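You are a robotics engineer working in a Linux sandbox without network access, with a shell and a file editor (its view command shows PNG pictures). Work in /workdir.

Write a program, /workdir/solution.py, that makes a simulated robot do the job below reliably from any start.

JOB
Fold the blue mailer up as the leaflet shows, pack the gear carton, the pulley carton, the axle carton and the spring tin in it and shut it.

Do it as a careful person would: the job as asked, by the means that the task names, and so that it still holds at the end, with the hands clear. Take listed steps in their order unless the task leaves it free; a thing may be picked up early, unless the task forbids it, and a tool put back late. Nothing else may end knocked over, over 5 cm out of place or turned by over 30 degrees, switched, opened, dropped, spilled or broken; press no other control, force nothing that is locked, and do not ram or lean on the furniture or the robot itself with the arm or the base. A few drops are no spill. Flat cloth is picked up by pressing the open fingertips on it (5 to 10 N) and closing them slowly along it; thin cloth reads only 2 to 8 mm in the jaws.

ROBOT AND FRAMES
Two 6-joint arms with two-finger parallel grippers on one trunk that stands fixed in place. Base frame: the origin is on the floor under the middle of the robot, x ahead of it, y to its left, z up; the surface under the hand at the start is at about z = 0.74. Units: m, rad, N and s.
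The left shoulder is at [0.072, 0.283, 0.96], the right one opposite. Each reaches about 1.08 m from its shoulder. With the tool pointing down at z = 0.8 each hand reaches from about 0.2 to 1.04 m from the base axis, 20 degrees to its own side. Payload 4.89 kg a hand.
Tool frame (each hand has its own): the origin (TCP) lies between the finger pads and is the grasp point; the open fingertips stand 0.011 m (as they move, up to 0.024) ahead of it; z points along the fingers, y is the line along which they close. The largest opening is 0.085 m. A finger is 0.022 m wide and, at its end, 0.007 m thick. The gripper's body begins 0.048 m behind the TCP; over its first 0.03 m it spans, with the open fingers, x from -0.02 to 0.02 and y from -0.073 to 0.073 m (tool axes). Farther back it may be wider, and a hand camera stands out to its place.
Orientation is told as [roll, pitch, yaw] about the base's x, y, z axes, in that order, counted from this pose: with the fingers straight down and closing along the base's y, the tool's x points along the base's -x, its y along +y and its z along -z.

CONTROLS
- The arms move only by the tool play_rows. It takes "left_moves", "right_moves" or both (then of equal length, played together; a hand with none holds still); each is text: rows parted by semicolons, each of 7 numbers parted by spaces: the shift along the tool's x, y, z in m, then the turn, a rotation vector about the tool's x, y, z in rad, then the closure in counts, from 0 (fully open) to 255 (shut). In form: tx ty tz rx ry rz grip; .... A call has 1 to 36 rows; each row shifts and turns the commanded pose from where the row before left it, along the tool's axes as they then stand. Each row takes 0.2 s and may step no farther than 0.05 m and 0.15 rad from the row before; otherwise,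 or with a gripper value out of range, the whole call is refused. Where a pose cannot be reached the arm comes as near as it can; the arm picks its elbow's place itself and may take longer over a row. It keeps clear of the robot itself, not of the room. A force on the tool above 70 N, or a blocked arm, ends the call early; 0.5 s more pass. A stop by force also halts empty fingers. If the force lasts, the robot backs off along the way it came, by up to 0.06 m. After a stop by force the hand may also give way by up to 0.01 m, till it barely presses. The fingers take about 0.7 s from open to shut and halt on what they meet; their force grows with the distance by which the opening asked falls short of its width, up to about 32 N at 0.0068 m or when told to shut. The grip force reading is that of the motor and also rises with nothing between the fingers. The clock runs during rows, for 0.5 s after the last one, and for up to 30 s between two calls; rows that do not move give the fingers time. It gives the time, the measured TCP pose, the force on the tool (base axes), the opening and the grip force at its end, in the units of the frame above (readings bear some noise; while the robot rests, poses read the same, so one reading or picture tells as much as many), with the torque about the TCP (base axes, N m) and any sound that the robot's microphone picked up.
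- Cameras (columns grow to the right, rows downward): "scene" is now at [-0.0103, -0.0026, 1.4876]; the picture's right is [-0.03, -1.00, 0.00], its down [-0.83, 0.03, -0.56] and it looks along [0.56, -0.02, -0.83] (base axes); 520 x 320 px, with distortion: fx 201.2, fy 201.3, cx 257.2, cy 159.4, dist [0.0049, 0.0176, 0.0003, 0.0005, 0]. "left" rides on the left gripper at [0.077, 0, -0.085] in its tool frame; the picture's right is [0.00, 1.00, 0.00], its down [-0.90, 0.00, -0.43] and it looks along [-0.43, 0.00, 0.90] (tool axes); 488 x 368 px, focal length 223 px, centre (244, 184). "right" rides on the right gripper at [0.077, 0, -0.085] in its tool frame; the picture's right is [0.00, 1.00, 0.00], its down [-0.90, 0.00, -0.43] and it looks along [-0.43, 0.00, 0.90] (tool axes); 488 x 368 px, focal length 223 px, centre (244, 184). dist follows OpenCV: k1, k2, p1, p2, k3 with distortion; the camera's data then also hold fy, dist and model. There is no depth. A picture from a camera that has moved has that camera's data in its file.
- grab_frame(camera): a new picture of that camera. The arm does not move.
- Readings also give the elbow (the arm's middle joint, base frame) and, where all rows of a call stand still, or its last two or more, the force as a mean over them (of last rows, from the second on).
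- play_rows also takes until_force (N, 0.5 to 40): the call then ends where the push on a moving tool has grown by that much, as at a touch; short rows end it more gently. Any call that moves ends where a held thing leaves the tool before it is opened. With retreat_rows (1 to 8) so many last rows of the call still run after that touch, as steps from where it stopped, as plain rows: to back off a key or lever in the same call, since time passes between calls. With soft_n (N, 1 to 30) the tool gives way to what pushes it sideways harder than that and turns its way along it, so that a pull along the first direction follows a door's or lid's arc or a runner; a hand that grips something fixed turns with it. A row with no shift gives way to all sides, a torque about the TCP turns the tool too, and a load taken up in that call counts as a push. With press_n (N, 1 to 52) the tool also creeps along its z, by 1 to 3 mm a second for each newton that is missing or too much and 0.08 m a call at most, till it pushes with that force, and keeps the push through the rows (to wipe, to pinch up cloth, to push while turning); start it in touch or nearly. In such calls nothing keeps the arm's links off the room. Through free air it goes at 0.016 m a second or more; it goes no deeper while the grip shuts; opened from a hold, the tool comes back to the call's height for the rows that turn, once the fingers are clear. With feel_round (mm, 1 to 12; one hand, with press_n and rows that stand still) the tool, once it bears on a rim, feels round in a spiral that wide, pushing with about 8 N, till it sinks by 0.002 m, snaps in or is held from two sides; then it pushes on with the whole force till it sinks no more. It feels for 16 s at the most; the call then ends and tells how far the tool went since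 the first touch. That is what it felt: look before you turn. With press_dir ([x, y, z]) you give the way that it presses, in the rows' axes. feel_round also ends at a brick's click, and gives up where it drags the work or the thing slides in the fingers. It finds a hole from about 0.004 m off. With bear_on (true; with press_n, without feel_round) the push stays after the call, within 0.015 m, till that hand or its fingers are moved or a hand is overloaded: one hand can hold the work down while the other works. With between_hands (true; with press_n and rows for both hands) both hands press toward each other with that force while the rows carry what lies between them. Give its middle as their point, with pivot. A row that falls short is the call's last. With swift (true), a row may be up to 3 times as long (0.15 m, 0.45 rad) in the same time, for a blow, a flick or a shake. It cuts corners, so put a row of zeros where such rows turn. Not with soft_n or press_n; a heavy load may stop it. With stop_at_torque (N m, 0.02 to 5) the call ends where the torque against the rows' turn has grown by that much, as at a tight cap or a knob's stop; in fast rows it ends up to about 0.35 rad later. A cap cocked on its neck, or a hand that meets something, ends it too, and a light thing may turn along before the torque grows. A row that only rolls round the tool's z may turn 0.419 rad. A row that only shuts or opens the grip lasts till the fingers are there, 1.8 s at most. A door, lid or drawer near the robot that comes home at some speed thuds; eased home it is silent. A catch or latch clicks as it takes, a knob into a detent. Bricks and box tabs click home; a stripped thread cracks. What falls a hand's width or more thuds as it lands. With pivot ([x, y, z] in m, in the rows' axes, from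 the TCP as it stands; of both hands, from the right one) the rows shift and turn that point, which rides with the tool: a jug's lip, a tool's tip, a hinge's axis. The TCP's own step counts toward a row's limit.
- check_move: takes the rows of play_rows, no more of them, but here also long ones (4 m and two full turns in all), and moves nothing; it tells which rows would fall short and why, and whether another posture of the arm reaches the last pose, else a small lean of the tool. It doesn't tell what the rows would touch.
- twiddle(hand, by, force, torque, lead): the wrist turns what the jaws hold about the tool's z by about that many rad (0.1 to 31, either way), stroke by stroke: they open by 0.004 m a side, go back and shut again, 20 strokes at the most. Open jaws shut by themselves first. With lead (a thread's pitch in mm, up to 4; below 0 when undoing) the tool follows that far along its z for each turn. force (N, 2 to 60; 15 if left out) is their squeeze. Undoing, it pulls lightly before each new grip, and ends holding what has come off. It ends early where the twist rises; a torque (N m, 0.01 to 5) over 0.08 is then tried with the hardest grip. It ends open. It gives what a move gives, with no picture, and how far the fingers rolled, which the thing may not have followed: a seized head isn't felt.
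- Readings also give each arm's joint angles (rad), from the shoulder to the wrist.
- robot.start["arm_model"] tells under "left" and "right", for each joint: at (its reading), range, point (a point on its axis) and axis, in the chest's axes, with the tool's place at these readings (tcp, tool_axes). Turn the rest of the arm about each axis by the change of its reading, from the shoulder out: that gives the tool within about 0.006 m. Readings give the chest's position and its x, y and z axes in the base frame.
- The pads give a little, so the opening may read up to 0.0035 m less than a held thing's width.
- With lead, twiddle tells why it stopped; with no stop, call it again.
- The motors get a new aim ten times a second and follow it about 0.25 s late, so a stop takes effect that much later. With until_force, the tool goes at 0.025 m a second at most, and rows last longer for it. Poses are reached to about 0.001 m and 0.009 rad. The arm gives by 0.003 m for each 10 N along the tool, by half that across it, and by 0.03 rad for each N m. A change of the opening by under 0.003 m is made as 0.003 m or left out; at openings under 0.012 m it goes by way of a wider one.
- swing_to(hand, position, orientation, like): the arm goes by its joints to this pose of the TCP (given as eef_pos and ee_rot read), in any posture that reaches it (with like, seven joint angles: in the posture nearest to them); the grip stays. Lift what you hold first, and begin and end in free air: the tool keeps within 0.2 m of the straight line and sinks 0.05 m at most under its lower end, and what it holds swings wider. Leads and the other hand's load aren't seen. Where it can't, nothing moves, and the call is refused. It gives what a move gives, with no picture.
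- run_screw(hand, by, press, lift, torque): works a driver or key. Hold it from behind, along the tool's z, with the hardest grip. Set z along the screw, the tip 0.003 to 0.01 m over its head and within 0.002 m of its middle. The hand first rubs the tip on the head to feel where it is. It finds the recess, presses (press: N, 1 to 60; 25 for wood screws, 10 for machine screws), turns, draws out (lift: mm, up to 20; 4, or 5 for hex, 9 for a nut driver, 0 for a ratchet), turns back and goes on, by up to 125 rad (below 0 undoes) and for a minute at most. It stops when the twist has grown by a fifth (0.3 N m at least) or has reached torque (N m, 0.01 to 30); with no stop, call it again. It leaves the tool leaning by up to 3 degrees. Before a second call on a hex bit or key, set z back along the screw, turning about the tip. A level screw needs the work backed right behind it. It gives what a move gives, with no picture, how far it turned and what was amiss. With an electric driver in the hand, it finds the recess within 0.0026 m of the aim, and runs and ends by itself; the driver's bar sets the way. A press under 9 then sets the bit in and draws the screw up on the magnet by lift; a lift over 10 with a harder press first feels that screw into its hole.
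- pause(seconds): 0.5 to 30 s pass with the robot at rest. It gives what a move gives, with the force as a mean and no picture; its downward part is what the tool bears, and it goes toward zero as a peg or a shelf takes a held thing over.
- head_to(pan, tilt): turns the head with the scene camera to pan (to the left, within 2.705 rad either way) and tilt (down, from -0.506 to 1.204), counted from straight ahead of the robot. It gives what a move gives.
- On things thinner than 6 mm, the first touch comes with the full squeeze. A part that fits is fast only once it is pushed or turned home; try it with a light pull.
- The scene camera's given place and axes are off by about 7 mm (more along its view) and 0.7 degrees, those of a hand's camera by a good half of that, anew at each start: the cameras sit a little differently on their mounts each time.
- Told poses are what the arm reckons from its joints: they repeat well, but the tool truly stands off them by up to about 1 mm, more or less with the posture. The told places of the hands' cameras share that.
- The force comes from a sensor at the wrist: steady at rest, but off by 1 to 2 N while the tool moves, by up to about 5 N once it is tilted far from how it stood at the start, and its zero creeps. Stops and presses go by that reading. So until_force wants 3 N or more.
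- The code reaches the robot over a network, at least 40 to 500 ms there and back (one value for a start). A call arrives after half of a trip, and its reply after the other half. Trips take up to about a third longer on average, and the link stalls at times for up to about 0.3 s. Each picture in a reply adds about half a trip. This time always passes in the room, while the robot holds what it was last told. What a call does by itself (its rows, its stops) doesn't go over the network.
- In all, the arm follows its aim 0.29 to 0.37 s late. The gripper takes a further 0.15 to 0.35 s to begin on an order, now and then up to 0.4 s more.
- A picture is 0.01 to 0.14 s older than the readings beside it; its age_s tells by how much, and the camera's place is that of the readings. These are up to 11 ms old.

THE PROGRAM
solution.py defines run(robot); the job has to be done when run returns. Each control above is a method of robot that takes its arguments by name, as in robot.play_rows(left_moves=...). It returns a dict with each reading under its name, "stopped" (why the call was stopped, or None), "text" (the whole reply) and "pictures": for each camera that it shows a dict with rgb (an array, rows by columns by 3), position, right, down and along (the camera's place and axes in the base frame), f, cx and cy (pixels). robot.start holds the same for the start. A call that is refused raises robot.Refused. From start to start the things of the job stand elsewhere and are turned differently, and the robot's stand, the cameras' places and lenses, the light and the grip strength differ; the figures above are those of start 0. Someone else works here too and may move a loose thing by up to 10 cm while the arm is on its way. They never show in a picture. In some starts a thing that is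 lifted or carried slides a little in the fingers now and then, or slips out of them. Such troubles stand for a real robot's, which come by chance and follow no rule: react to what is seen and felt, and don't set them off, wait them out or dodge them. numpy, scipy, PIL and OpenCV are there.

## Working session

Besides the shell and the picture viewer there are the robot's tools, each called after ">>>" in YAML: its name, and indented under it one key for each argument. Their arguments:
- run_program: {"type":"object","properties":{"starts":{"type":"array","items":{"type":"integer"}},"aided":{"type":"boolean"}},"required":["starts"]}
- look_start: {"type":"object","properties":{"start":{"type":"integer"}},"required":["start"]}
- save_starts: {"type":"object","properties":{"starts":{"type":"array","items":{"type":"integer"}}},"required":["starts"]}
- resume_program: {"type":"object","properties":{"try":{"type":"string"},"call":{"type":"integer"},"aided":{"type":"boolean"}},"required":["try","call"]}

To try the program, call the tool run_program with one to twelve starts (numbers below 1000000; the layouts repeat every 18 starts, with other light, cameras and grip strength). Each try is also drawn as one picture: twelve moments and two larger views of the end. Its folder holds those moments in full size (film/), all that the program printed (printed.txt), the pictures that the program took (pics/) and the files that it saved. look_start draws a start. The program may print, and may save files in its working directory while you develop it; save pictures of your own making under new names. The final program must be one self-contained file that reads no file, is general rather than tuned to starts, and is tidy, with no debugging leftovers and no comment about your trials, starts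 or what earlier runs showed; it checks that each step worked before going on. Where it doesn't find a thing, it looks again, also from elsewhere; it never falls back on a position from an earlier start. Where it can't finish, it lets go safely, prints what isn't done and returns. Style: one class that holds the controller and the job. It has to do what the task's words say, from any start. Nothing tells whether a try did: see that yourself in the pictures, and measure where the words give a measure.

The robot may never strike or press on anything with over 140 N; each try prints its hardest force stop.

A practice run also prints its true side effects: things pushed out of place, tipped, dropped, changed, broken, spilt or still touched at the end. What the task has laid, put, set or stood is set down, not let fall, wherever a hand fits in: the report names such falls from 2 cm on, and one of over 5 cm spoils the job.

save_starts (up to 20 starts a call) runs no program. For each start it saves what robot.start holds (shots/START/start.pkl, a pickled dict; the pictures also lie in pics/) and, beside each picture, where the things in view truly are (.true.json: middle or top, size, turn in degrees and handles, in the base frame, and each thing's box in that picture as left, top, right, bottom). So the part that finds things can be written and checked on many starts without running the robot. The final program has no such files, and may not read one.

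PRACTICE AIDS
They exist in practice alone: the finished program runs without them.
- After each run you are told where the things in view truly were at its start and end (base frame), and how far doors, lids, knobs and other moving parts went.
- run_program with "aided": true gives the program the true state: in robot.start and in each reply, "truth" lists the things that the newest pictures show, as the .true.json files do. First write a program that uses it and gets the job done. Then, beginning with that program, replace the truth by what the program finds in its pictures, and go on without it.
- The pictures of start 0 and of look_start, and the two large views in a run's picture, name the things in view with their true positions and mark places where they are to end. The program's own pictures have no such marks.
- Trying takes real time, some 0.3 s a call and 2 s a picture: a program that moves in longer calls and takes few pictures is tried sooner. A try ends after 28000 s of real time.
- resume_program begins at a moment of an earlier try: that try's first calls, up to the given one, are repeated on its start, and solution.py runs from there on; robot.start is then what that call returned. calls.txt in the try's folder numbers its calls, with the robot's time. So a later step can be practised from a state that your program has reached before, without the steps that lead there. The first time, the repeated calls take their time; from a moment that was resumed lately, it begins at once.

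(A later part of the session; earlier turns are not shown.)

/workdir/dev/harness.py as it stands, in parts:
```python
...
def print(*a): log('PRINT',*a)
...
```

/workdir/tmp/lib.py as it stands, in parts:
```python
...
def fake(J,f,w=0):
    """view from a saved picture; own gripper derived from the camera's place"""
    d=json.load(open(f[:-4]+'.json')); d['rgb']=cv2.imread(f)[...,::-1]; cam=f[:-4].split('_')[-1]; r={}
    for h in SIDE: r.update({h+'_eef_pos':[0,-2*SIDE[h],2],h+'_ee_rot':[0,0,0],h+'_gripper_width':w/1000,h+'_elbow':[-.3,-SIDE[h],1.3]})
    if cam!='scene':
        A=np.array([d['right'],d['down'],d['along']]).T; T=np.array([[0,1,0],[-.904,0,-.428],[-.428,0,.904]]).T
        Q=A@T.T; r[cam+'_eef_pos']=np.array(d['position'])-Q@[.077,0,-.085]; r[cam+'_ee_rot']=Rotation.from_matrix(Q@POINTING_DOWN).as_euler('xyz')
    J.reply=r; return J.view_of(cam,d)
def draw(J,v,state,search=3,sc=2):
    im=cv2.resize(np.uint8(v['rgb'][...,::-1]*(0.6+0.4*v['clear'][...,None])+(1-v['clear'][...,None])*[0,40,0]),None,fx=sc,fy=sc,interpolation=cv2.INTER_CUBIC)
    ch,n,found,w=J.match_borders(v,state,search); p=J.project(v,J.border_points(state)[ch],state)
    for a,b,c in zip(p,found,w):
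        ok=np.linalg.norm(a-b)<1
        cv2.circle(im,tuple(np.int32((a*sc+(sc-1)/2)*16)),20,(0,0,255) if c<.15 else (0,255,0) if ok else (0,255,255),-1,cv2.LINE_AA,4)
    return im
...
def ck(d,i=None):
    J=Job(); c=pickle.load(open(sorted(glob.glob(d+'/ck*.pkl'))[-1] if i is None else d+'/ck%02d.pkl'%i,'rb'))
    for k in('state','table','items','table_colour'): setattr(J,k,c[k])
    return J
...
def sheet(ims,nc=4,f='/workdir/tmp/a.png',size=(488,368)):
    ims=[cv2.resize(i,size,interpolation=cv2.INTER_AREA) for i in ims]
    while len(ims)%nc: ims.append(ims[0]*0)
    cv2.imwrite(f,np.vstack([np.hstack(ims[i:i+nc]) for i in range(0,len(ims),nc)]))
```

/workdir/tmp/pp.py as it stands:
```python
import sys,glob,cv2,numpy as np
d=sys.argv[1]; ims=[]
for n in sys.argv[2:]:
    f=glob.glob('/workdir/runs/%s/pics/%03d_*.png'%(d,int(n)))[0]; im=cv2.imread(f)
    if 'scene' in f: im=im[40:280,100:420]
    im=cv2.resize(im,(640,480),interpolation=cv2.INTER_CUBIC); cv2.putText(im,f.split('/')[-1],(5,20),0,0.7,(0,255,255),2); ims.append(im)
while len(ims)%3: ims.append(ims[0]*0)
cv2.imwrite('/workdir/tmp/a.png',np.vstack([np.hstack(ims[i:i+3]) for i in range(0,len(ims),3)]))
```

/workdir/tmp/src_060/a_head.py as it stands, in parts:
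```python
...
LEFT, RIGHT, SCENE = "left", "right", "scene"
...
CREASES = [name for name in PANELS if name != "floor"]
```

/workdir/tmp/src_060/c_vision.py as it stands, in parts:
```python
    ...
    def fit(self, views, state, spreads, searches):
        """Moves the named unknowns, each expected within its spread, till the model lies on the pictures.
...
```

View /workdir/tmp/a.png

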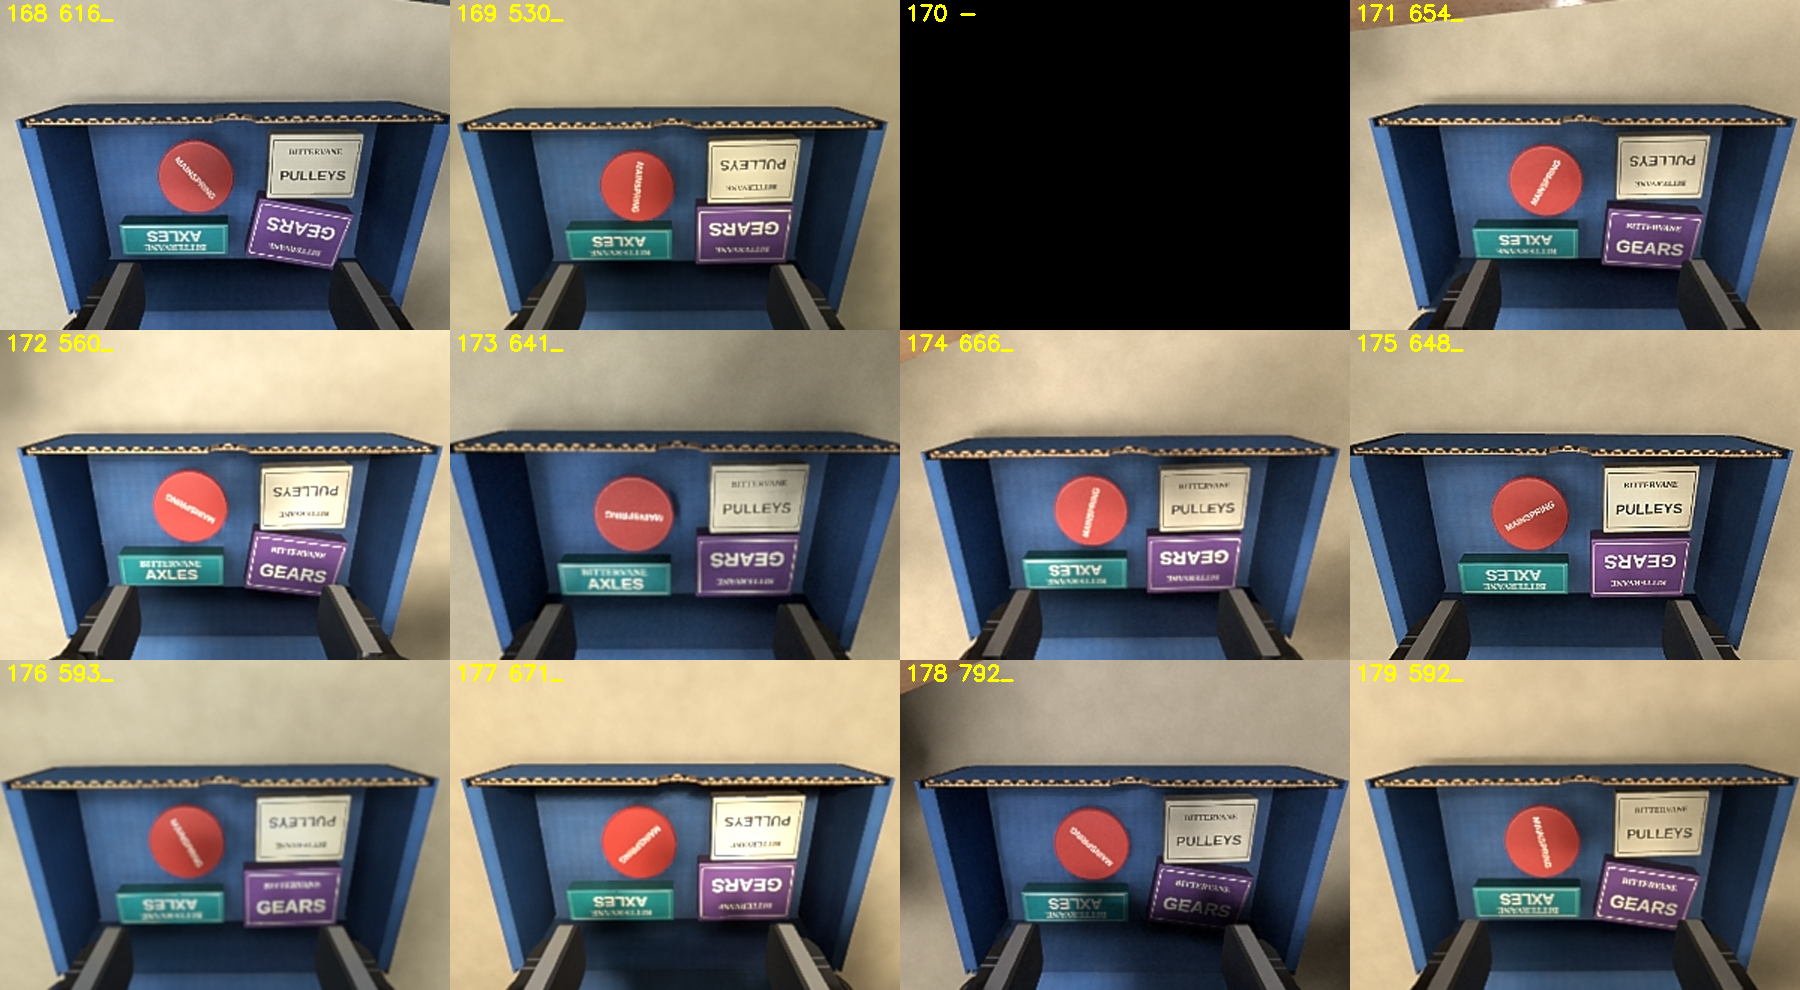

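```bash
cd /workdir; python3 tmp/pp.py 060_start170 315 314 346 345 462 637; cat tmp/lib.py
```

```text
import json,glob,pickle,time,sys,os
exec(''.join(open('/workdir/src/'+f).read() for f in sorted(os.listdir('/workdir/src')) if f[0] in 'abcdefg' and f.endswith('.py')))
np.set_printoptions(precision=2,suppress=True,linewidth=200)
class Fake:
    start=pickle.load(open('/workdir/shots/0/start.pkl','rb')); Refused=ValueError
Job=lambda: MailerJob(Fake())
def fake(J,f,w=0):
    """view from a saved picture; own gripper derived from the camera's place"""
    d=json.load(open(f[:-4]+'.json')); d['rgb']=cv2.imread(f)[...,::-1]; cam=f[:-4].split('_')[-1]; r={}
    for h in SIDE: r.update({h+'_eef_pos':[0,-2*SIDE[h],2],h+'_ee_rot':[0,0,0],h+'_gripper_width':w/1000,h+'_elbow':[-.3,-SIDE[h],1.3]})
    if cam!='scene':
        A=np.array([d['right'],d['down'],d['along']]).T; T=np.array([[0,1,0],[-.904,0,-.428],[-.428,0,.904]]).T
        Q=A@T.T; r[cam+'_eef_pos']=np.array(d['position'])-Q@[.077,0,-.085]; r[cam+'_ee_rot']=Rotation.from_matrix(Q@POINTING_DOWN).as_euler('xyz')
    J.reply=r; return J.view_of(cam,d)
def draw(J,v,state,search=3,sc=2):
    im=cv2.resize(np.uint8(v['rgb'][...,::-1]*(0.6+0.4*v['clear'][...,None])+(1-v['clear'][...,None])*[0,40,0]),None,fx=sc,fy=sc,interpolation=cv2.INTER_CUBIC)
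    ch,n,found,w=J.match_borders(v,state,search); p=J.project(v,J.border_points(state)[ch],state)
    for a,b,c in zip(p,found,w):
        ok=np.linalg.norm(a-b)<1
        cv2.circle(im,tuple(np.int32((a*sc+(sc-1)/2)*16)),20,(0,0,255) if c<.15 else (0,255,0) if ok else (0,255,255),-1,cv2.LINE_AA,4)
    return im
def survey(s):
    d=f'/workdir/runs/034_start{s}/'; fs=sorted(glob.glob(d+'pics/*.png'))[4:]; out=[]
    for f in fs:
        if 'scene' in f and out: break
        out.append(f)
    return out[:11],pickle.load(open(d+'truth.pkl','rb'))
def unslim(v):
    v=dict(v); rgb=cv2.imdecode(v.pop('png'),1).astype(np.float32); v.update(rgb=rgb,blue=MailerJob.blueness(rgb),warmth=rgb[...,0]-0.4*rgb[...,2],clear=cv2.imdecode(v['clear'],0).astype(np.float32)/255); return v
def load(f):
    r=pickle.load(open(f,'rb')); r['views']=[unslim(v) for v in r['views']]; return r
def ck(d,i=None):
    J=Job(); c=pickle.load(open(sorted(glob.glob(d+'/ck*.pkl'))[-1] if i is None else d+'/ck%02d.pkl'%i,'rb'))
    for k in('state','table','items','table_colour'): setattr(J,k,c[k])
    return J
def shade(v): return np.uint8(v['rgb'][...,::-1]*(0.7+0.3*v['clear'][...,None])+(1-v['clear'][...,None])*[0,30,0])
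def sheet(ims,nc=4,f='/workdir/tmp/a.png',size=(488,368)):
    ims=[cv2.resize(i,size,interpolation=cv2.INTER_AREA) for i in ims]
    while len(ims)%nc: ims.append(ims[0]*0)
    cv2.imwrite(f,np.vstack([np.hstack(ims[i:i+nc]) for i in range(0,len(ims),nc)]))
```

View /workdir/tmp/a.png

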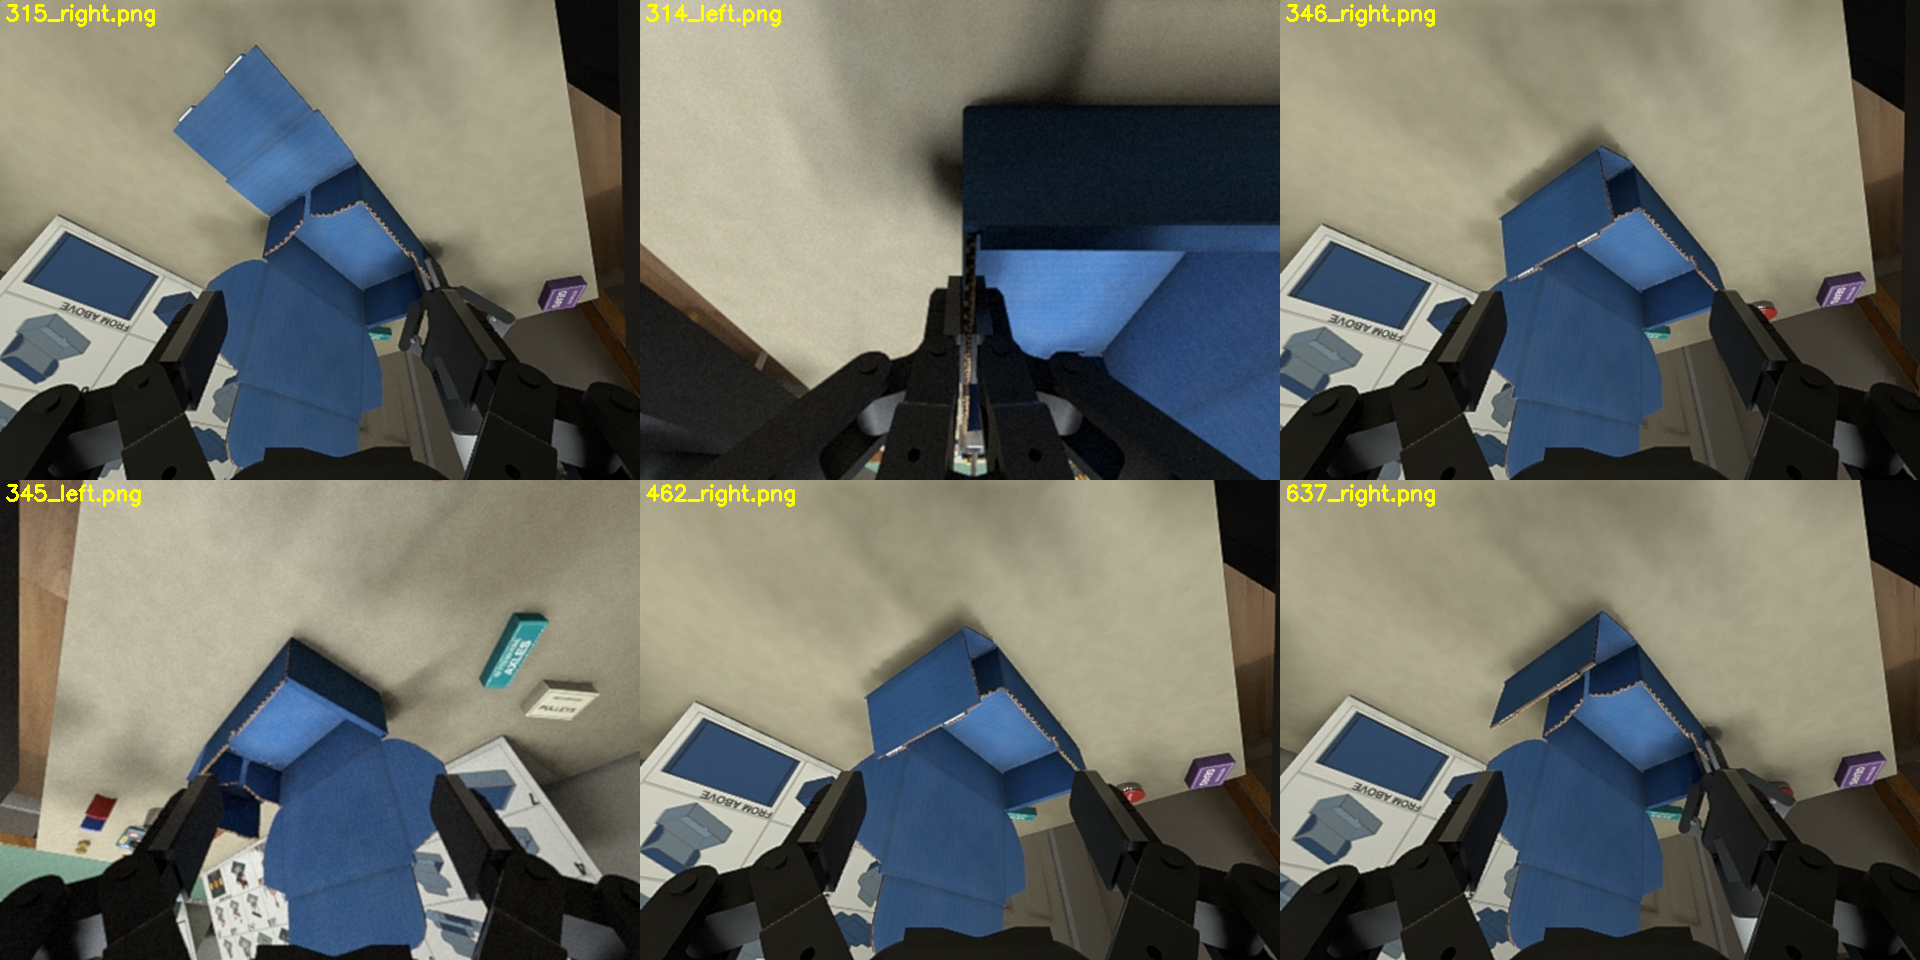

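```bash
cd /workdir; grep -n "def roll_side" -A62 tmp/src_052/e_fold.py | sed -n '22,50p' | cut -c1-190; python3 - <<'E'
import glob,re,numpy as np
np.set_printoptions(precision=0,suppress=True,linewidth=200)
for run in ('050','051','059'):
  for d in sorted(glob.glob('runs/%s_*'%run)):
    try: L=open(d+'/log.txt').read().split('\n')
    except: continue
    for h in 'LR':
        R=[l.split() for l in L if ' roll_side %s '%h in l]
        i=[k for k,r in enumerate(R) if int(r[14][1:])>=60]
        if i: print(d[5:8],d[-3:],h,' '.join('%s:%s/%s/%s'%(r[14],r[11],r[12],r[13]) for r in R[i[0]:i[0]+9]))
E
```

```text
217-                (1, 2), (2, 5), (3, 9), (3, 14), (3, 20), (3, 27), (3, 34), (3, 42), (3, 50))])
218-            self.pause(6)
219-            self.move(hand, *[at(chain(3, rolled, 61.5) - (0.7, -ground)) for rolled in (40, 30, 20)], at((245, 24)), at((247, 4)), step=10)
220-            height = 0
221-        else:
222-            self.move(hand, at((255, np.clip(height - 22, 4, 70))))
223-        lift = [(chain(outer, rolled, 61.5), 11.5, 20)
224-                for outer, rolled in ((0, 21), (3, 27), (6, 35), (10, 43), (14, 51), (18, 59), (22, 68))]
225-        lift += [(chain(outer, 70, 51), 11.5, 9.5) for outer in (30, 40, 50)]
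226-        self.move(hand, *[at(*where) for where in lift if where[0][1] > min(height, 90)],
227-                  *[at(chain(outer, 72, 40)) for outer in (60, 70, 80, 86, 91)], step=10)
228-        self.move(hand, at(chain(89, 75, 40), width=10), *[at(chain(89, 76, 40 + 0.17 * width), 0, 0, width)
229-                                                         for width in (20, 30, 40, 50, 60, 70)], rows=4)
230-        for rolled in (90, 105, 120, 132, 144, 152, 159):
231-            point = chain(90, rolled, np.interp(rolled, [132, 159], [52, 61]))
232-            self.move(hand, at(point, 0, 0, np.interp(rolled, [105, 144], [118, 110]) - point[0]), rows=6)
233-            if self.force(hand)[2] > 20:
234-                raise RuntimeError(f"the {hand} inner wall jams")
235-        for _ in range(4):
236-            for width in (22, 17, 12):
237-                self.move(hand, at((109.8 - width, 7), 0, 0, width), rows=6)
238-            self.move(hand, at((104.5, 7), 0), rows=8)
239-            if self.opening(hand) < 12:
240-                break
241-        self.move(hand, self.pose((104.5 * side, 0, 7), axes, 30), rows=5)
242-        self.move(hand, self.pose((104.5 * side, 0, 110), axes, 30))
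243-        for press in (10.5, 15):
244-            self.move(hand, self.pose((101 * side, 0, 100), axes), self.pose((101 * side, 0, 76), axes), rows=4)
245-            self.touch_down(hand)
050 111 L w70:0/0/2 w68:1/1/1 w68:0/1/1 w60:1/1/1 w51:1/1/2 w42:-1/1/4 w39:-2/-2/1 w39:0/1/2 w30:0/0/6
050 111 R w70:-1/-1/2 w70:1/0/1 w67:1/1/2 w60:1/0/3 w52:0/1/0 w51:-1/-1/2 w44:1/0/4 w45:1/-0/2 w36:4/-0/5
050 113 L w70:1/-0/1 w68:-1/-0/2 w68:-0/0/2 w60:-0/0/2 w51:0/1/2 w44:-0/-0/3 w43:1/1/1 w38:1/-0/2 w39:1/-0/2
050 113 R w70:-0/-0/2 w68:0/1/2 w68:-0/0/2 w60:-0/2/3 w51:-1/-1/2 w44:-0/2/0 w43:-1/1/1 w37:1/0/4 w37:2/1/3
051 109 L w70:1/-1/2 w67:-1/0/2 w67:0/0/2 w60:0/0/4 w52:1/0/4 w44:1/-0/3 w44:2/-1/2 w38:1/-1/3 w38:2/-0/3
051 109 R w70:-1/0/0 w67:-0/1/0 w67:-1/-1/1 w59:-0/0/1 w52:-1/-1/1 w43:-1/0/2 w43:-1/-0/1 w39:-1/0/-0 w39:-2/-0/-0
051 110 L w70:1/-0/1 w68:-1/1/1 w68:-1/0/1 w60:-0/0/2 w51:0/0/3 w44:1/1/-1 w44:-0/1/2 w40:1/0/-0 w40:1/1/1
051 110 R w70:-1/1/2 w68:1/1/2 w68:-0/1/2 w60:-0/1/3 w51:-2/2/3 w44:-1/2/1 w43:-1/0/3 w37:-0/-0/3 w37:-0/2/2
051 112 L w71:-0/-0/0 w68:0/1/1 w68:-0/0/1 w60:-0/0/1 w51:0/-0/2 w44:2/1/0 w44:1/-1/2 w38:1/-0/-1 w37:1/0/1
051 112 R w70:-1/-0/2 w67:-1/-0/2 w67:1/1/2 w59:-1/1/2 w52:-1/1/2 w44:-1/2/0 w44:-2/1/0 w38:0/1/-0 w38:0/1/2
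051 114 L w70:1/1/1 w67:-1/1/1 w67:-0/1/2 w60:0/2/2 w51:1/-0/2 w42:-0/-0/2 w38:2/1/2 w37:1/-0/1 w33:1/-1/1
051 114 R w70:-1/1/1 w67:1/0/1 w67:-1/-0/2 w60:0/1/2 w51:-1/0/2 w44:-1/1/1 w44:-2/-0/0 w38:-1/1/2 w33:-1/0/1
051 116 L w70:1/-0/1 w68:-0/-1/1 w68:-0/0/2 w60:0/0/2 w51:1/-0/2 w43:0/0/3 w43:1/-1/1 w38:1/1/-0 w38:1/-0/2
051 116 R w70:-1/0/2 w68:-0/0/2 w68:0/1/2 w60:0/1/3 w52:-0/1/3 w42:1/1/2 w42:1/1/-0 w39:0/2/0 w38:1/1/3
051 119 L w70:0/0/0 w68:-0/-0/1 w68:-0/-1/1 w60:-1/0/2 w51:-0/-1/3 w43:0/1/1 w40:1/-1/1 w37:-0/-1/1 w33:0/0/1
051 119 R w70:-0/-1/1 w68:0/-2/1 w68:0/-1/1 w60:0/-1/1 w51:-0/-1/2 w44:1/1/2 w43:-2/-0/0 w37:0/-0/2 w37:-0/0/1
051 121 L w70:0/1/2 w67:-2/0/3 w67:-1/0/2 w60:-1/1/3 w52:-0/-0/3 w41:-1/1/2 w41:-1/1/4 w36:-3/1/4 w33:1/1/2
051 121 R w70:-1/0/1 w67:0/-0/1 w67:-0/-1/1 w60:-0/0/2 w52:-0/-0/2 w41:0/-0/3 w43:3/-1/-2 w36:4/-1/5 w30:1/1/0
051 122 L w70:1/1/1 w68:-0/1/1 w68:0/1/2 w60:0/1/3 w51:1/0/2 w44:-0/1/3 w43:1/1/2 w37:0/2/0 w37:-1/-1/2
051 122 R w70:-1/1/2 w67:-1/-0/1 w67:-0/1/1 w60:-1/1/2 w51:-1/1/2 w44:-2/1/2 w38:-1/1/1 w38:-3/1/1 w31:-2/0/1
051 123 L w71:-0/0/1 w68:-2/1/2 w68:-2/1/2 w60:-0/1/2 w51:-1/-1/2 w44:-1/0/3 w44:1/-1/1 w37:-1/-0/3 w37:-1/1/2
051 123 R w71:1/1/1 w68:2/1/1 w68:1/1/2 w60:0/1/3 w51:1/0/3 w51:-1/-0/1 w44:0/1/4 w37:3/1/4 w31:1/1/1
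051 125 L w70:1/0/2 w68:-1/-1/2 w68:0/1/2 w60:-0/0/3 w51:1/0/2 w44:-0/-0/3 w44:1/0/2 w36:2/1/0 w37:-2/-2/3
051 125 R w70:-0/0/2 w68:0/1/1 w68:-1/-1/1 w60:0/-0/2 w52:1/2/-0 w51:-1/-0/2 w44:-0/1/-0 w44:0/1/3 w37:2/1/4
051 131 L w71:1/-0/1 w68:0/-0/1 w68:1/-0/1 w60:1/-0/2 w52:1/-0/2 w44:0/0/1 w43:0/1/2 w37:-0/0/2 w37:-1/1/1
051 131 R w71:-1/0/2 w67:0/0/1 w68:-0/-1/1 w60:-1/-1/2 w52:-1/1/2 w43:-2/0/2 w37:-1/1/2 w37:-1/-0/-0 w31:-0/1/0
059 156 L w70:-0/1/0 w78:-0/0/-0 w78:-1/2/-1 w66:-1/1/0 w54:-0/1/1 w43:0/0/-0 w37:-3/0/0 w37:-3/0/0 w32:-2/0/2
059 156 R w70:-1/0/2 w78:-1/1/2 w78:-1/-0/3 w66:-0/1/4 w54:-1/1/3 w44:3/-0/6 w39:3/0/5 w32:-1/1/2 w33:2/-0/2
059 157 L w71:0/0/2 w79:-0/1/2 w76:-0/1/2 w66:-0/0/3 w54:-0/1/3 w42:-3/1/2 w42:-3/2/-1 w37:-0/2/0 w37:-1/1/3
059 157 R w71:-0/1/2 w78:-1/1/2 w78:0/1/1 w66:1/1/2 w54:-0/0/3 w44:0/1/-0 w44:1/1/1 w39:1/1/-1 w38:-1/-0/1
059 158 L w70:1/-1/1 w79:0/1/2 w76:-0/1/2 w66:0/0/2 w54:0/0/2 w42:-0/1/1 w44:1/-0/2 w37:1/1/-0 w37:0/1/3
059 158 R w70:-0/0/1 w78:-0/1/2 w78:-0/1/2 w66:1/1/2 w54:0/1/2 w44:4/1/5 w39:3/-1/5 w34:4/-1/6 w26:2/3/3
059 159 L w71:1/-0/1 w78:1/1/1 w78:0/1/1 w66:0/1/2 w54:1/0/1 w44:-0/1/3 w38:-1/-0/4 w33:0/1/1 w33:-1/2/1
059 159 R w71:0/-2/1 w78:-1/0/1 w78:-0/1/1 w66:0/-1/2 w54:0/-0/1 w44:1/1/-0 w44:3/1/3 w38:1/1/-1 w38:1/-0/3
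059 160 L w70:1/1/1 w78:1/1/2 w78:0/1/2 w66:1/-0/2 w54:1/1/2 w43:0/0/3 w39:1/1/1 w39:1/1/0 w33:1/-1/2
059 160 R w70:-1/-1/2 w78:-1/-0/2 w78:-0/-0/1 w66:-0/-0/3 w54:-1/-0/2 w44:2/-1/5 w38:3/-0/5 w28:8/1/0 w33:6/0/8
059 161 L w71:1/0/1 w78:0/1/1 w78:1/1/2 w66:0/1/2 w54:1/1/2 w44:1/1/1 w44:-1/-1/2 w38:1/1/2 w38:1/1/2
059 161 R w70:-1/0/2 w78:-0/1/2 w78:-1/-1/2 w66:-0/0/3 w54:-0/0/3 w44:1/1/0 w43:-0/2/1 w39:-2/-1/0 w39:-1/0/2
059 162 L w70:1/-0/1 w78:1/0/1 w78:0/1/1 w66:0/-1/2 w54:-0/-0/2 w42:-2/-1/3 w38:1/0/-0 w38:2/-0/-1 w32:1/-1/1
059 162 R w70:1/-1/1 w78:-0/-0/1 w78:-1/-0/2 w66:0/-2/2 w54:0/0/2 w43:2/1/0 w43:2/-0/2 w39:2/1/1 w39:2/0/1
059 163 L w70:1/-0/1 w78:0/0/1 w78:-0/1/1 w66:0/1/1 w54:0/-1/2 w43:1/1/0 w43:1/0/2 w37:0/0/2 w30:-2/-1/4
059 163 R w71:-0/-1/1 w78:0/-1/1 w78:1/-0/0 w66:1/0/3 w54:1/0/2 w42:3/2/-1 w42:5/0/5 w38:2/-1/1 w38:2/-2/1
059 164 L w70:1/0/2 w78:0/1/2 w78:0/0/2 w66:0/0/2 w54:1/0/3 w44:1/1/1 w43:2/-1/1 w38:1/0/1 w38:1/-0/2
059 164 R w70:-1/1/1 w79:-0/0/1 w79:-1/1/1 w66:-1/1/1 w54:-1/1/2 w44:2/-0/2 w38:1/1/3 w32:-1/-0/-0 w33:1/1/1
059 165 L w70:0/0/2 w78:-0/0/2 w78:-1/1/3 w66:-0/0/3 w54:-0/0/3 w44:-4/-0/5 w39:-2/0/4 w33:-0/1/1 w33:1/-1/1
059 165 R w71:-1/0/1 w78:-1/1/2 w78:-1/0/2 w66:-0/-0/3 w54:-1/0/3 w44:0/2/0 w44:0/1/-0 w38:1/-0/3 w39:1/0/3
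059 166 L w70:-0/-1/2 w79:1/0/1 w78:0/-0/1 w66:1/-0/2 w54:1/0/2 w43:1/-0/2 w39:-3/-0/1 w39:-1/-0/2 w32:1/0/1
059 166 R w70:-0/-1/2 w79:-0/1/2 w79:-1/-1/2 w66:-1/1/3 w54:-0/-0/2 w44:1/1/1 w44:1/1/3 w38:1/0/1 w37:0/0/3
059 167 L w70:2/-1/2 w78:2/-1/2 w78:0/1/1 w66:1/-2/2 w55:1/-0/1 w44:1/-1/1 w43:2/-1/2 w38:2/-0/1 w32:2/-1/2
059 167 R w70:-1/1/1 w78:-1/1/1 w78:-1/-1/1 w66:-1/-0/2 w54:-2/0/2 w43:-1/-1/1 w37:-1/0/-1 w36:-0/0/2 w31:-1/1/0
```

```bash
cd /workdir; python3 - <<'E'
L=[l.split() for l in open('runs/060_start170/calls.txt') if l[0].isdigit()]
t={int(l[0]):float(l[1]) for l in L}; k={int(l[0]):l[3][:2] for l in L}
for a,b in((228,270),(284,310),(333,348),(371,386),(409,424),(446,462),(484,520)): print(' '.join('%d:%s%.1f'%(i,k[i][0] if k[i]!='pl' else '',t[i]-t[i-1]) for i in range(a,b))); print()
E
cat > tmp/m170.py <<'E'
exec(open('/workdir/tmp/lib.py').read())
d='/workdir/runs/060_start170/pics/'; J=ck('/workdir/runs/059_start158',10); st={k:(0.0 if isinstance(k,tuple) else v) for k,v in J.state.items()}
st.update(x=459,y=-133,yaw=-92,z=739.8,lid=-6); ims=[]
for ns,o,r in (((307,308),0,0),((314,315),0,0),((345,346),47,55),((358,359),47,55),((365,366),47,55),((461,462),47,55),((500,501),47,55),((636,637),32,55)):
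    best=None
    views=[fake(J,glob.glob(d+'%03d_*.png'%n)[0],85) for n in ns if n not in(314,365,636)]
    for oo in ((0,) if not o else (o-10,o,o+10)):
        s={**st,'right outer wall':oo,'right rim':r,'right inner wall':0}; J.state=s
        sp={**{(c,k):(3 if k<3 else .5) for c in(LEFT,RIGHT) for k in range(6)},'x':5,'y':5,'yaw':2,**{k:8 for k in CREASES}}
        f=J.fit(views,s,sp,(12,8,5,3,2,2))
        if not best or f.share>best.share: best=f
    print(ns,'%.2f'%best.share,' '.join('%s=%.0f'%(k,best.state[k]) for k in('x','y','yaw','front','back','lid','right front ear','right back ear','right outer wall','right rim','right inner wall','right wing')))
    ims.append(draw(J,views[-1],best.state))
sheet(ims[1:5],2,size=(800,604))
E
python3 tmp/m170.py
```

```text
228:7.1 229:1.4 230:1.0 231:1.0 232:2.6 233:p2.2 234:p5.2 235:2.4 236:p1.7 237:1.0 238:6.2 239:8.7 240:1.9 241:2.7 242:2.0 243:2.0 244:2.0 245:1.8 246:2.2 247:2.8 248:2.0 249:3.3 250:2.0 251:2.4 252:3.0 253:2.0 254:2.8 255:2.4 256:1.5 257:2.4 258:1.8 259:3.0 260:1.2 261:1.0 262:2.5 263:g0.2 264:g0.2 265:g0.3 266:3.1 267:1.6 268:2.0 269:g0.2

284:2.5 285:1.5 286:6.9 287:1.5 288:1.0 289:1.0 290:1.0 291:2.6 292:p2.2 293:p5.2 294:2.4 295:p1.6 296:1.1 297:6.2 298:8.0 299:2.0 300:2.0 301:2.7 302:3.4 303:1.2 304:1.4 305:2.2 306:1.6 307:2.0 308:1.0 309:2.5

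333:2.6 334:1.1 335:5.1 336:7.8 337:2.0 338:2.0 339:2.0 340:2.9 341:1.3 342:1.4 343:2.0 344:1.6 345:2.3 346:1.0 347:2.4

371:2.6 372:1.3 373:4.8 374:8.1 375:1.9 376:2.2 377:2.0 378:2.9 379:1.2 380:1.4 381:2.0 382:1.6 383:2.1 384:1.0 385:2.4

409:2.6 410:1.2 411:4.8 412:8.0 413:2.0 414:2.0 415:2.0 416:2.9 417:1.2 418:1.4 419:2.4 420:1.6 421:2.0 422:1.1 423:2.4

446:g0.2 447:2.6 448:1.2 449:4.9 450:8.2 451:2.0 452:2.1 453:2.0 454:2.0 455:2.1 456:1.2 457:1.4 458:2.2 459:1.6 460:2.0 461:1.0

484:g0.3 485:g0.2 486:2.7 487:1.2 488:4.8 489:7.8 490:2.0 491:2.0 492:2.0 493:2.0 494:2.0 495:2.0 496:2.5 497:2.4 498:2.2 499:2.4 500:3.0 501:3.1 502:1.4 503:2.4 504:2.6 505:3.0 506:1.2 507:2.4 508:2.6 509:3.9 510:1.3 511:1.0 512:2.0 513:1.2 514:1.0 515:2.2 516:1.6 517:2.0 518:1.0 519:2.5

(307, 308) 0.59 x=445 y=-129 yaw=-91 front=89 back=88 lid=-6 right front ear=89 right back ear=88 right outer wall=-0 right rim=0 right inner wall=-0 right wing=-4
(314, 315) 0.58 x=447 y=-131 yaw=-91 front=90 back=89 lid=-6 right front ear=88 right back ear=88 right outer wall=0 right rim=-0 right inner wall=-0 right wing=-4
(345, 346) 0.54 x=447 y=-129 yaw=-91 front=89 back=87 lid=-7 right front ear=92 right back ear=90 right outer wall=37 right rim=63 right inner wall=7 right wing=-1
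(358, 359) 0.56 x=447 y=-129 yaw=-91 front=89 back=87 lid=-6 right front ear=92 right back ear=90 right outer wall=36 right rim=63 right inner wall=7 right wing=-1
(365, 366) 0.53 x=451 y=-130 yaw=-91 front=90 back=87 lid=-5 right front ear=92 right back ear=91 right outer wall=36 right rim=64 right inner wall=7 right wing=-4
(461, 462) 0.55 x=452 y=-130 yaw=-91 front=89 back=88 lid=-6 right front ear=92 right back ear=91 right outer wall=37 right rim=65 right inner wall=9 right wing=-0
(500, 501) 0.54 x=454 y=-129 yaw=-91 front=90 back=89 lid=-6 right front ear=91 right back ear=90 right outer wall=35 right rim=67 right inner wall=10 right wing=-1
(636, 637) 0.52 x=458 y=-132 yaw=-92 front=90 back=89 lid=-6 right front ear=88 right back ear=87 right outer wall=27 right rim=59 right inner wall=3 right wing=-4
```

View /workdir/tmp/a.png

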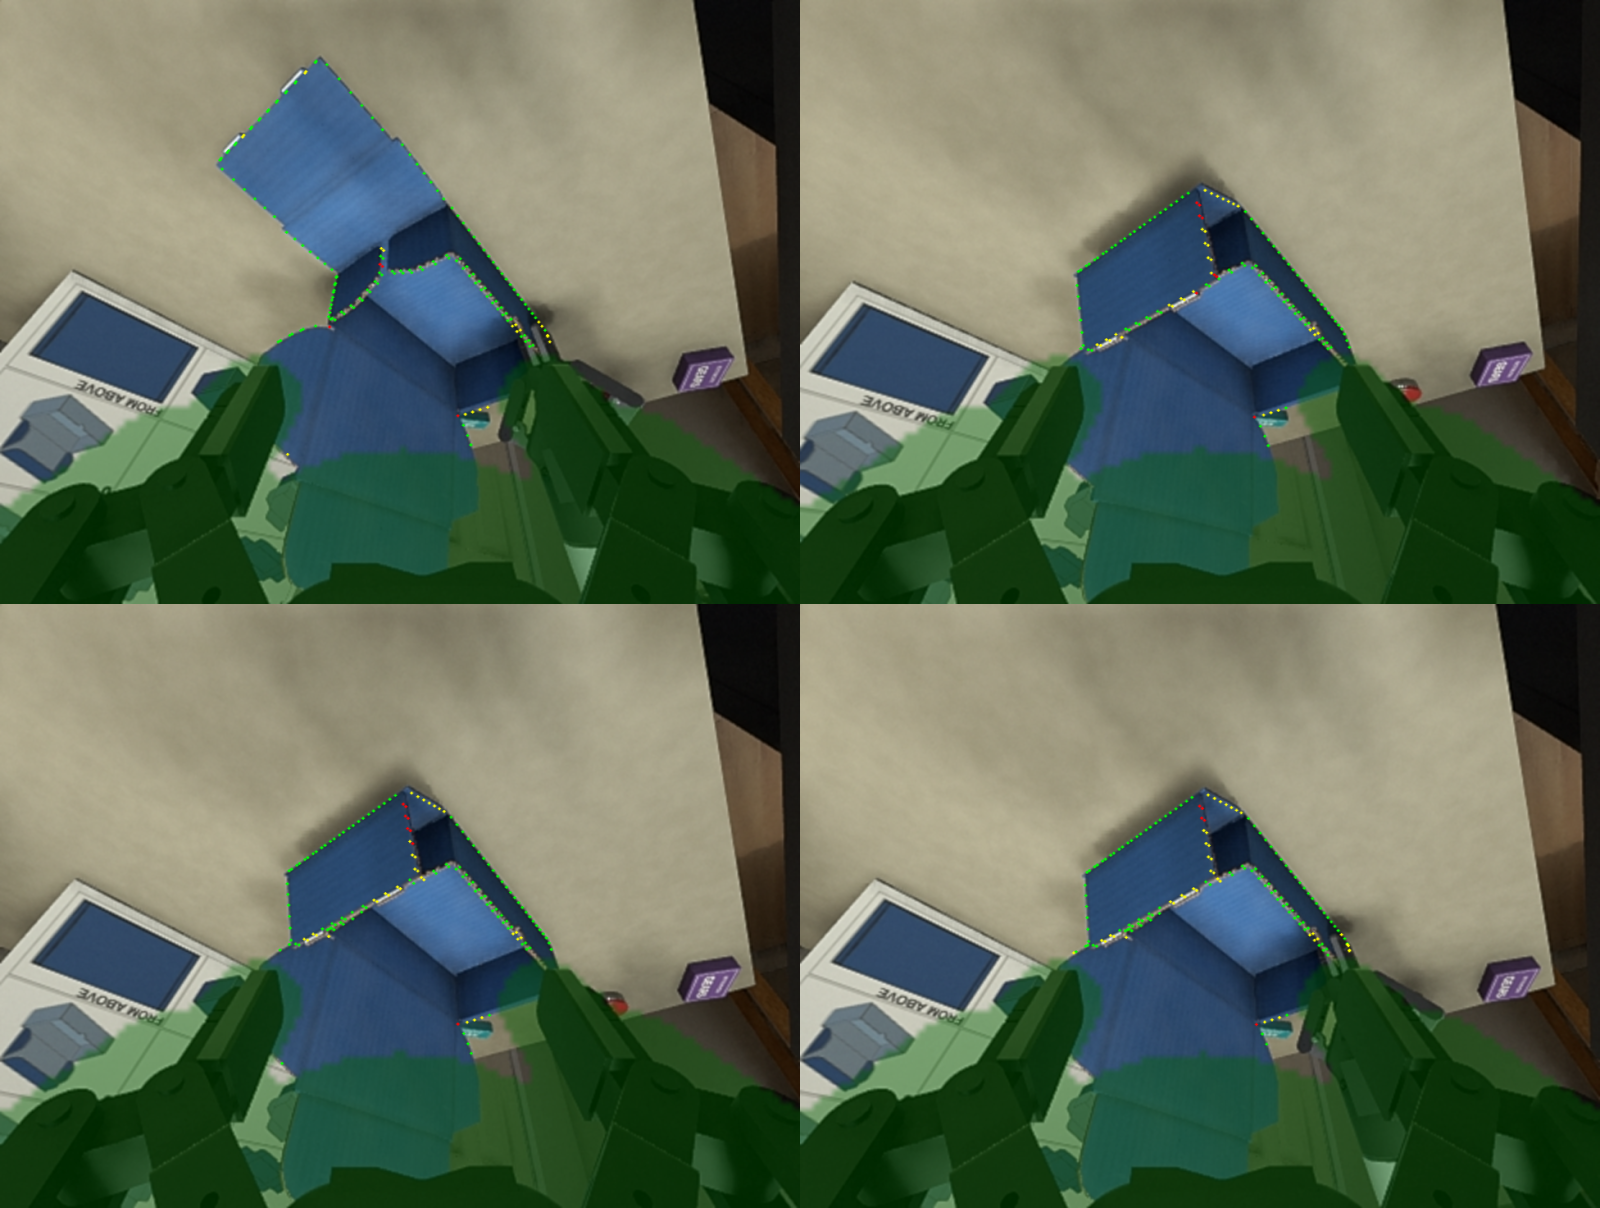

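```bash
cd /workdir; cat dev/exp_r2.py dev/b3.py; cat tmp/cal153.py | head -20
```

```text
def setup(robot):
    J=Dev(robot); c=pickle.load(open('/workdir/runs/047_start99/ck10.pkl','rb')); robot.start.update(c['start'])
    for k in('table','items','table_colour'): setattr(J,k,c[k])
    J.state={k:(0.0 if isinstance(k,tuple) else v) for k,v in c['state'].items()}
    J.state.update(x=561.5,y=-132.5,z=739.7,yaw=-54.9)
    J.holds={LEFT:30}; J.stage='right side'; J.n=289
    J.goal[RIGHT]=J.goal[RIGHT]._replace(width=85); J.goal[LEFT]=J.goal[LEFT]._replace(width=0)
    v=J.look(SCENE,LEFT,RIGHT); t=J.true_state(); J.state.update({k:v for k,v in t.items() if k in CREASES})
    J.state.update(pickle.load(open('/workdir/tmp/cal153.pkl','rb'))); J.state.update({k:t[k] for k in('x','y','yaw') if k in t}); J.state.update({'right outer wall':0.,'right rim':0.,'right inner wall':0.}); J.expected={'right outer wall':89.6,'right rim':92,'right inner wall':87}; J.track(v)
    J.make_room=lambda stage:None
    return J
def show(J,tag=''):
    J.look(SCENE,RIGHT); t=J.true_state(); log('  T',tag,' '.join('%s=%.0f'%(SHORT.get(k,k),v) for k,v in t.items() if k[:5]=='right' and 'wing' not in k or k in 'xy'))
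def run(robot):
    J=setup(robot)
    try: BODY(J)
    except RuntimeError as e: log('ERR',e)
    except Exception: log('CRASH',traceback.format_exc())
    show(J,'END')
def trouble(J,when):
    """runs the fold with one injected mishap: when(J) true after a call"""
    play=J.play
    def p(paths,**o):
        st=play(paths,**o)
        if when(J): J.play=play; show(J,'abort'); raise RuntimeError('injected')
        return st
    J.play=p
    try: J.fold('right side',RIGHT,partial(J.roll_side,1),{'right outer wall':(84,96)})
    except RuntimeError as e: log('MISHAP',e)
    J.play=play
def watch(J):
    play=J.play
    def p(paths,**o):
        st=play(paths,**o)
        if RIGHT in paths and J.tip(RIGHT)[0]<140 and 20<J.tip(RIGHT)[2]<100: show(J)
        return st
    J.play=p
def BODY(J):
    J.goal[RIGHT]=J.goal[RIGHT]._replace(width=0); J.state.update({'right outer wall':0.,'right rim':0.,'right inner wall':0.}); J.expected={'right rim':13,'right inner wall':4}
    J.recover(); cs=J.crease_side
    def c(*a): log('CREASE',a); cs(*a); show(J,'creased')
    J.crease_side=c; trouble(J,lambda J:False)
exec(open('/workdir/tmp/lib.py').read())
J=Job(); Rs=[load(f'runs/056_start153/trk{n:04d}.pkl') for n in (325,330)]
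st={**Rs[1]['after'],**Rs[1]['true']}; st.update({k:0.0 for k in st if isinstance(k,tuple)}); J.state=st
views=Rs[0]['views']+Rs[1]['views'][1:]
f=J.fit(views,st,{(c,i):(4 if i<3 else .6) for c in(SCENE,LEFT,RIGHT) for i in range(6)},(14,12,8,5,3,2,2)); print(f.share,{k:round(v,1) for k,v in f.state.items() if isinstance(k,tuple)})
pickle.dump({k:v for k,v in f.state.items() if isinstance(k,tuple)},open('tmp/cal153.pkl','wb'))
R=load('runs/056_start153/trk0366.pkl'); J.state={**R['before'],**{k:v for k,v in f.state.items() if isinstance(k,tuple)}}; J.expected=R['args'][0]; J.track(R['views']); print({k:round(J.state[k]-v,1) for k,v in R['true'].items()})
```

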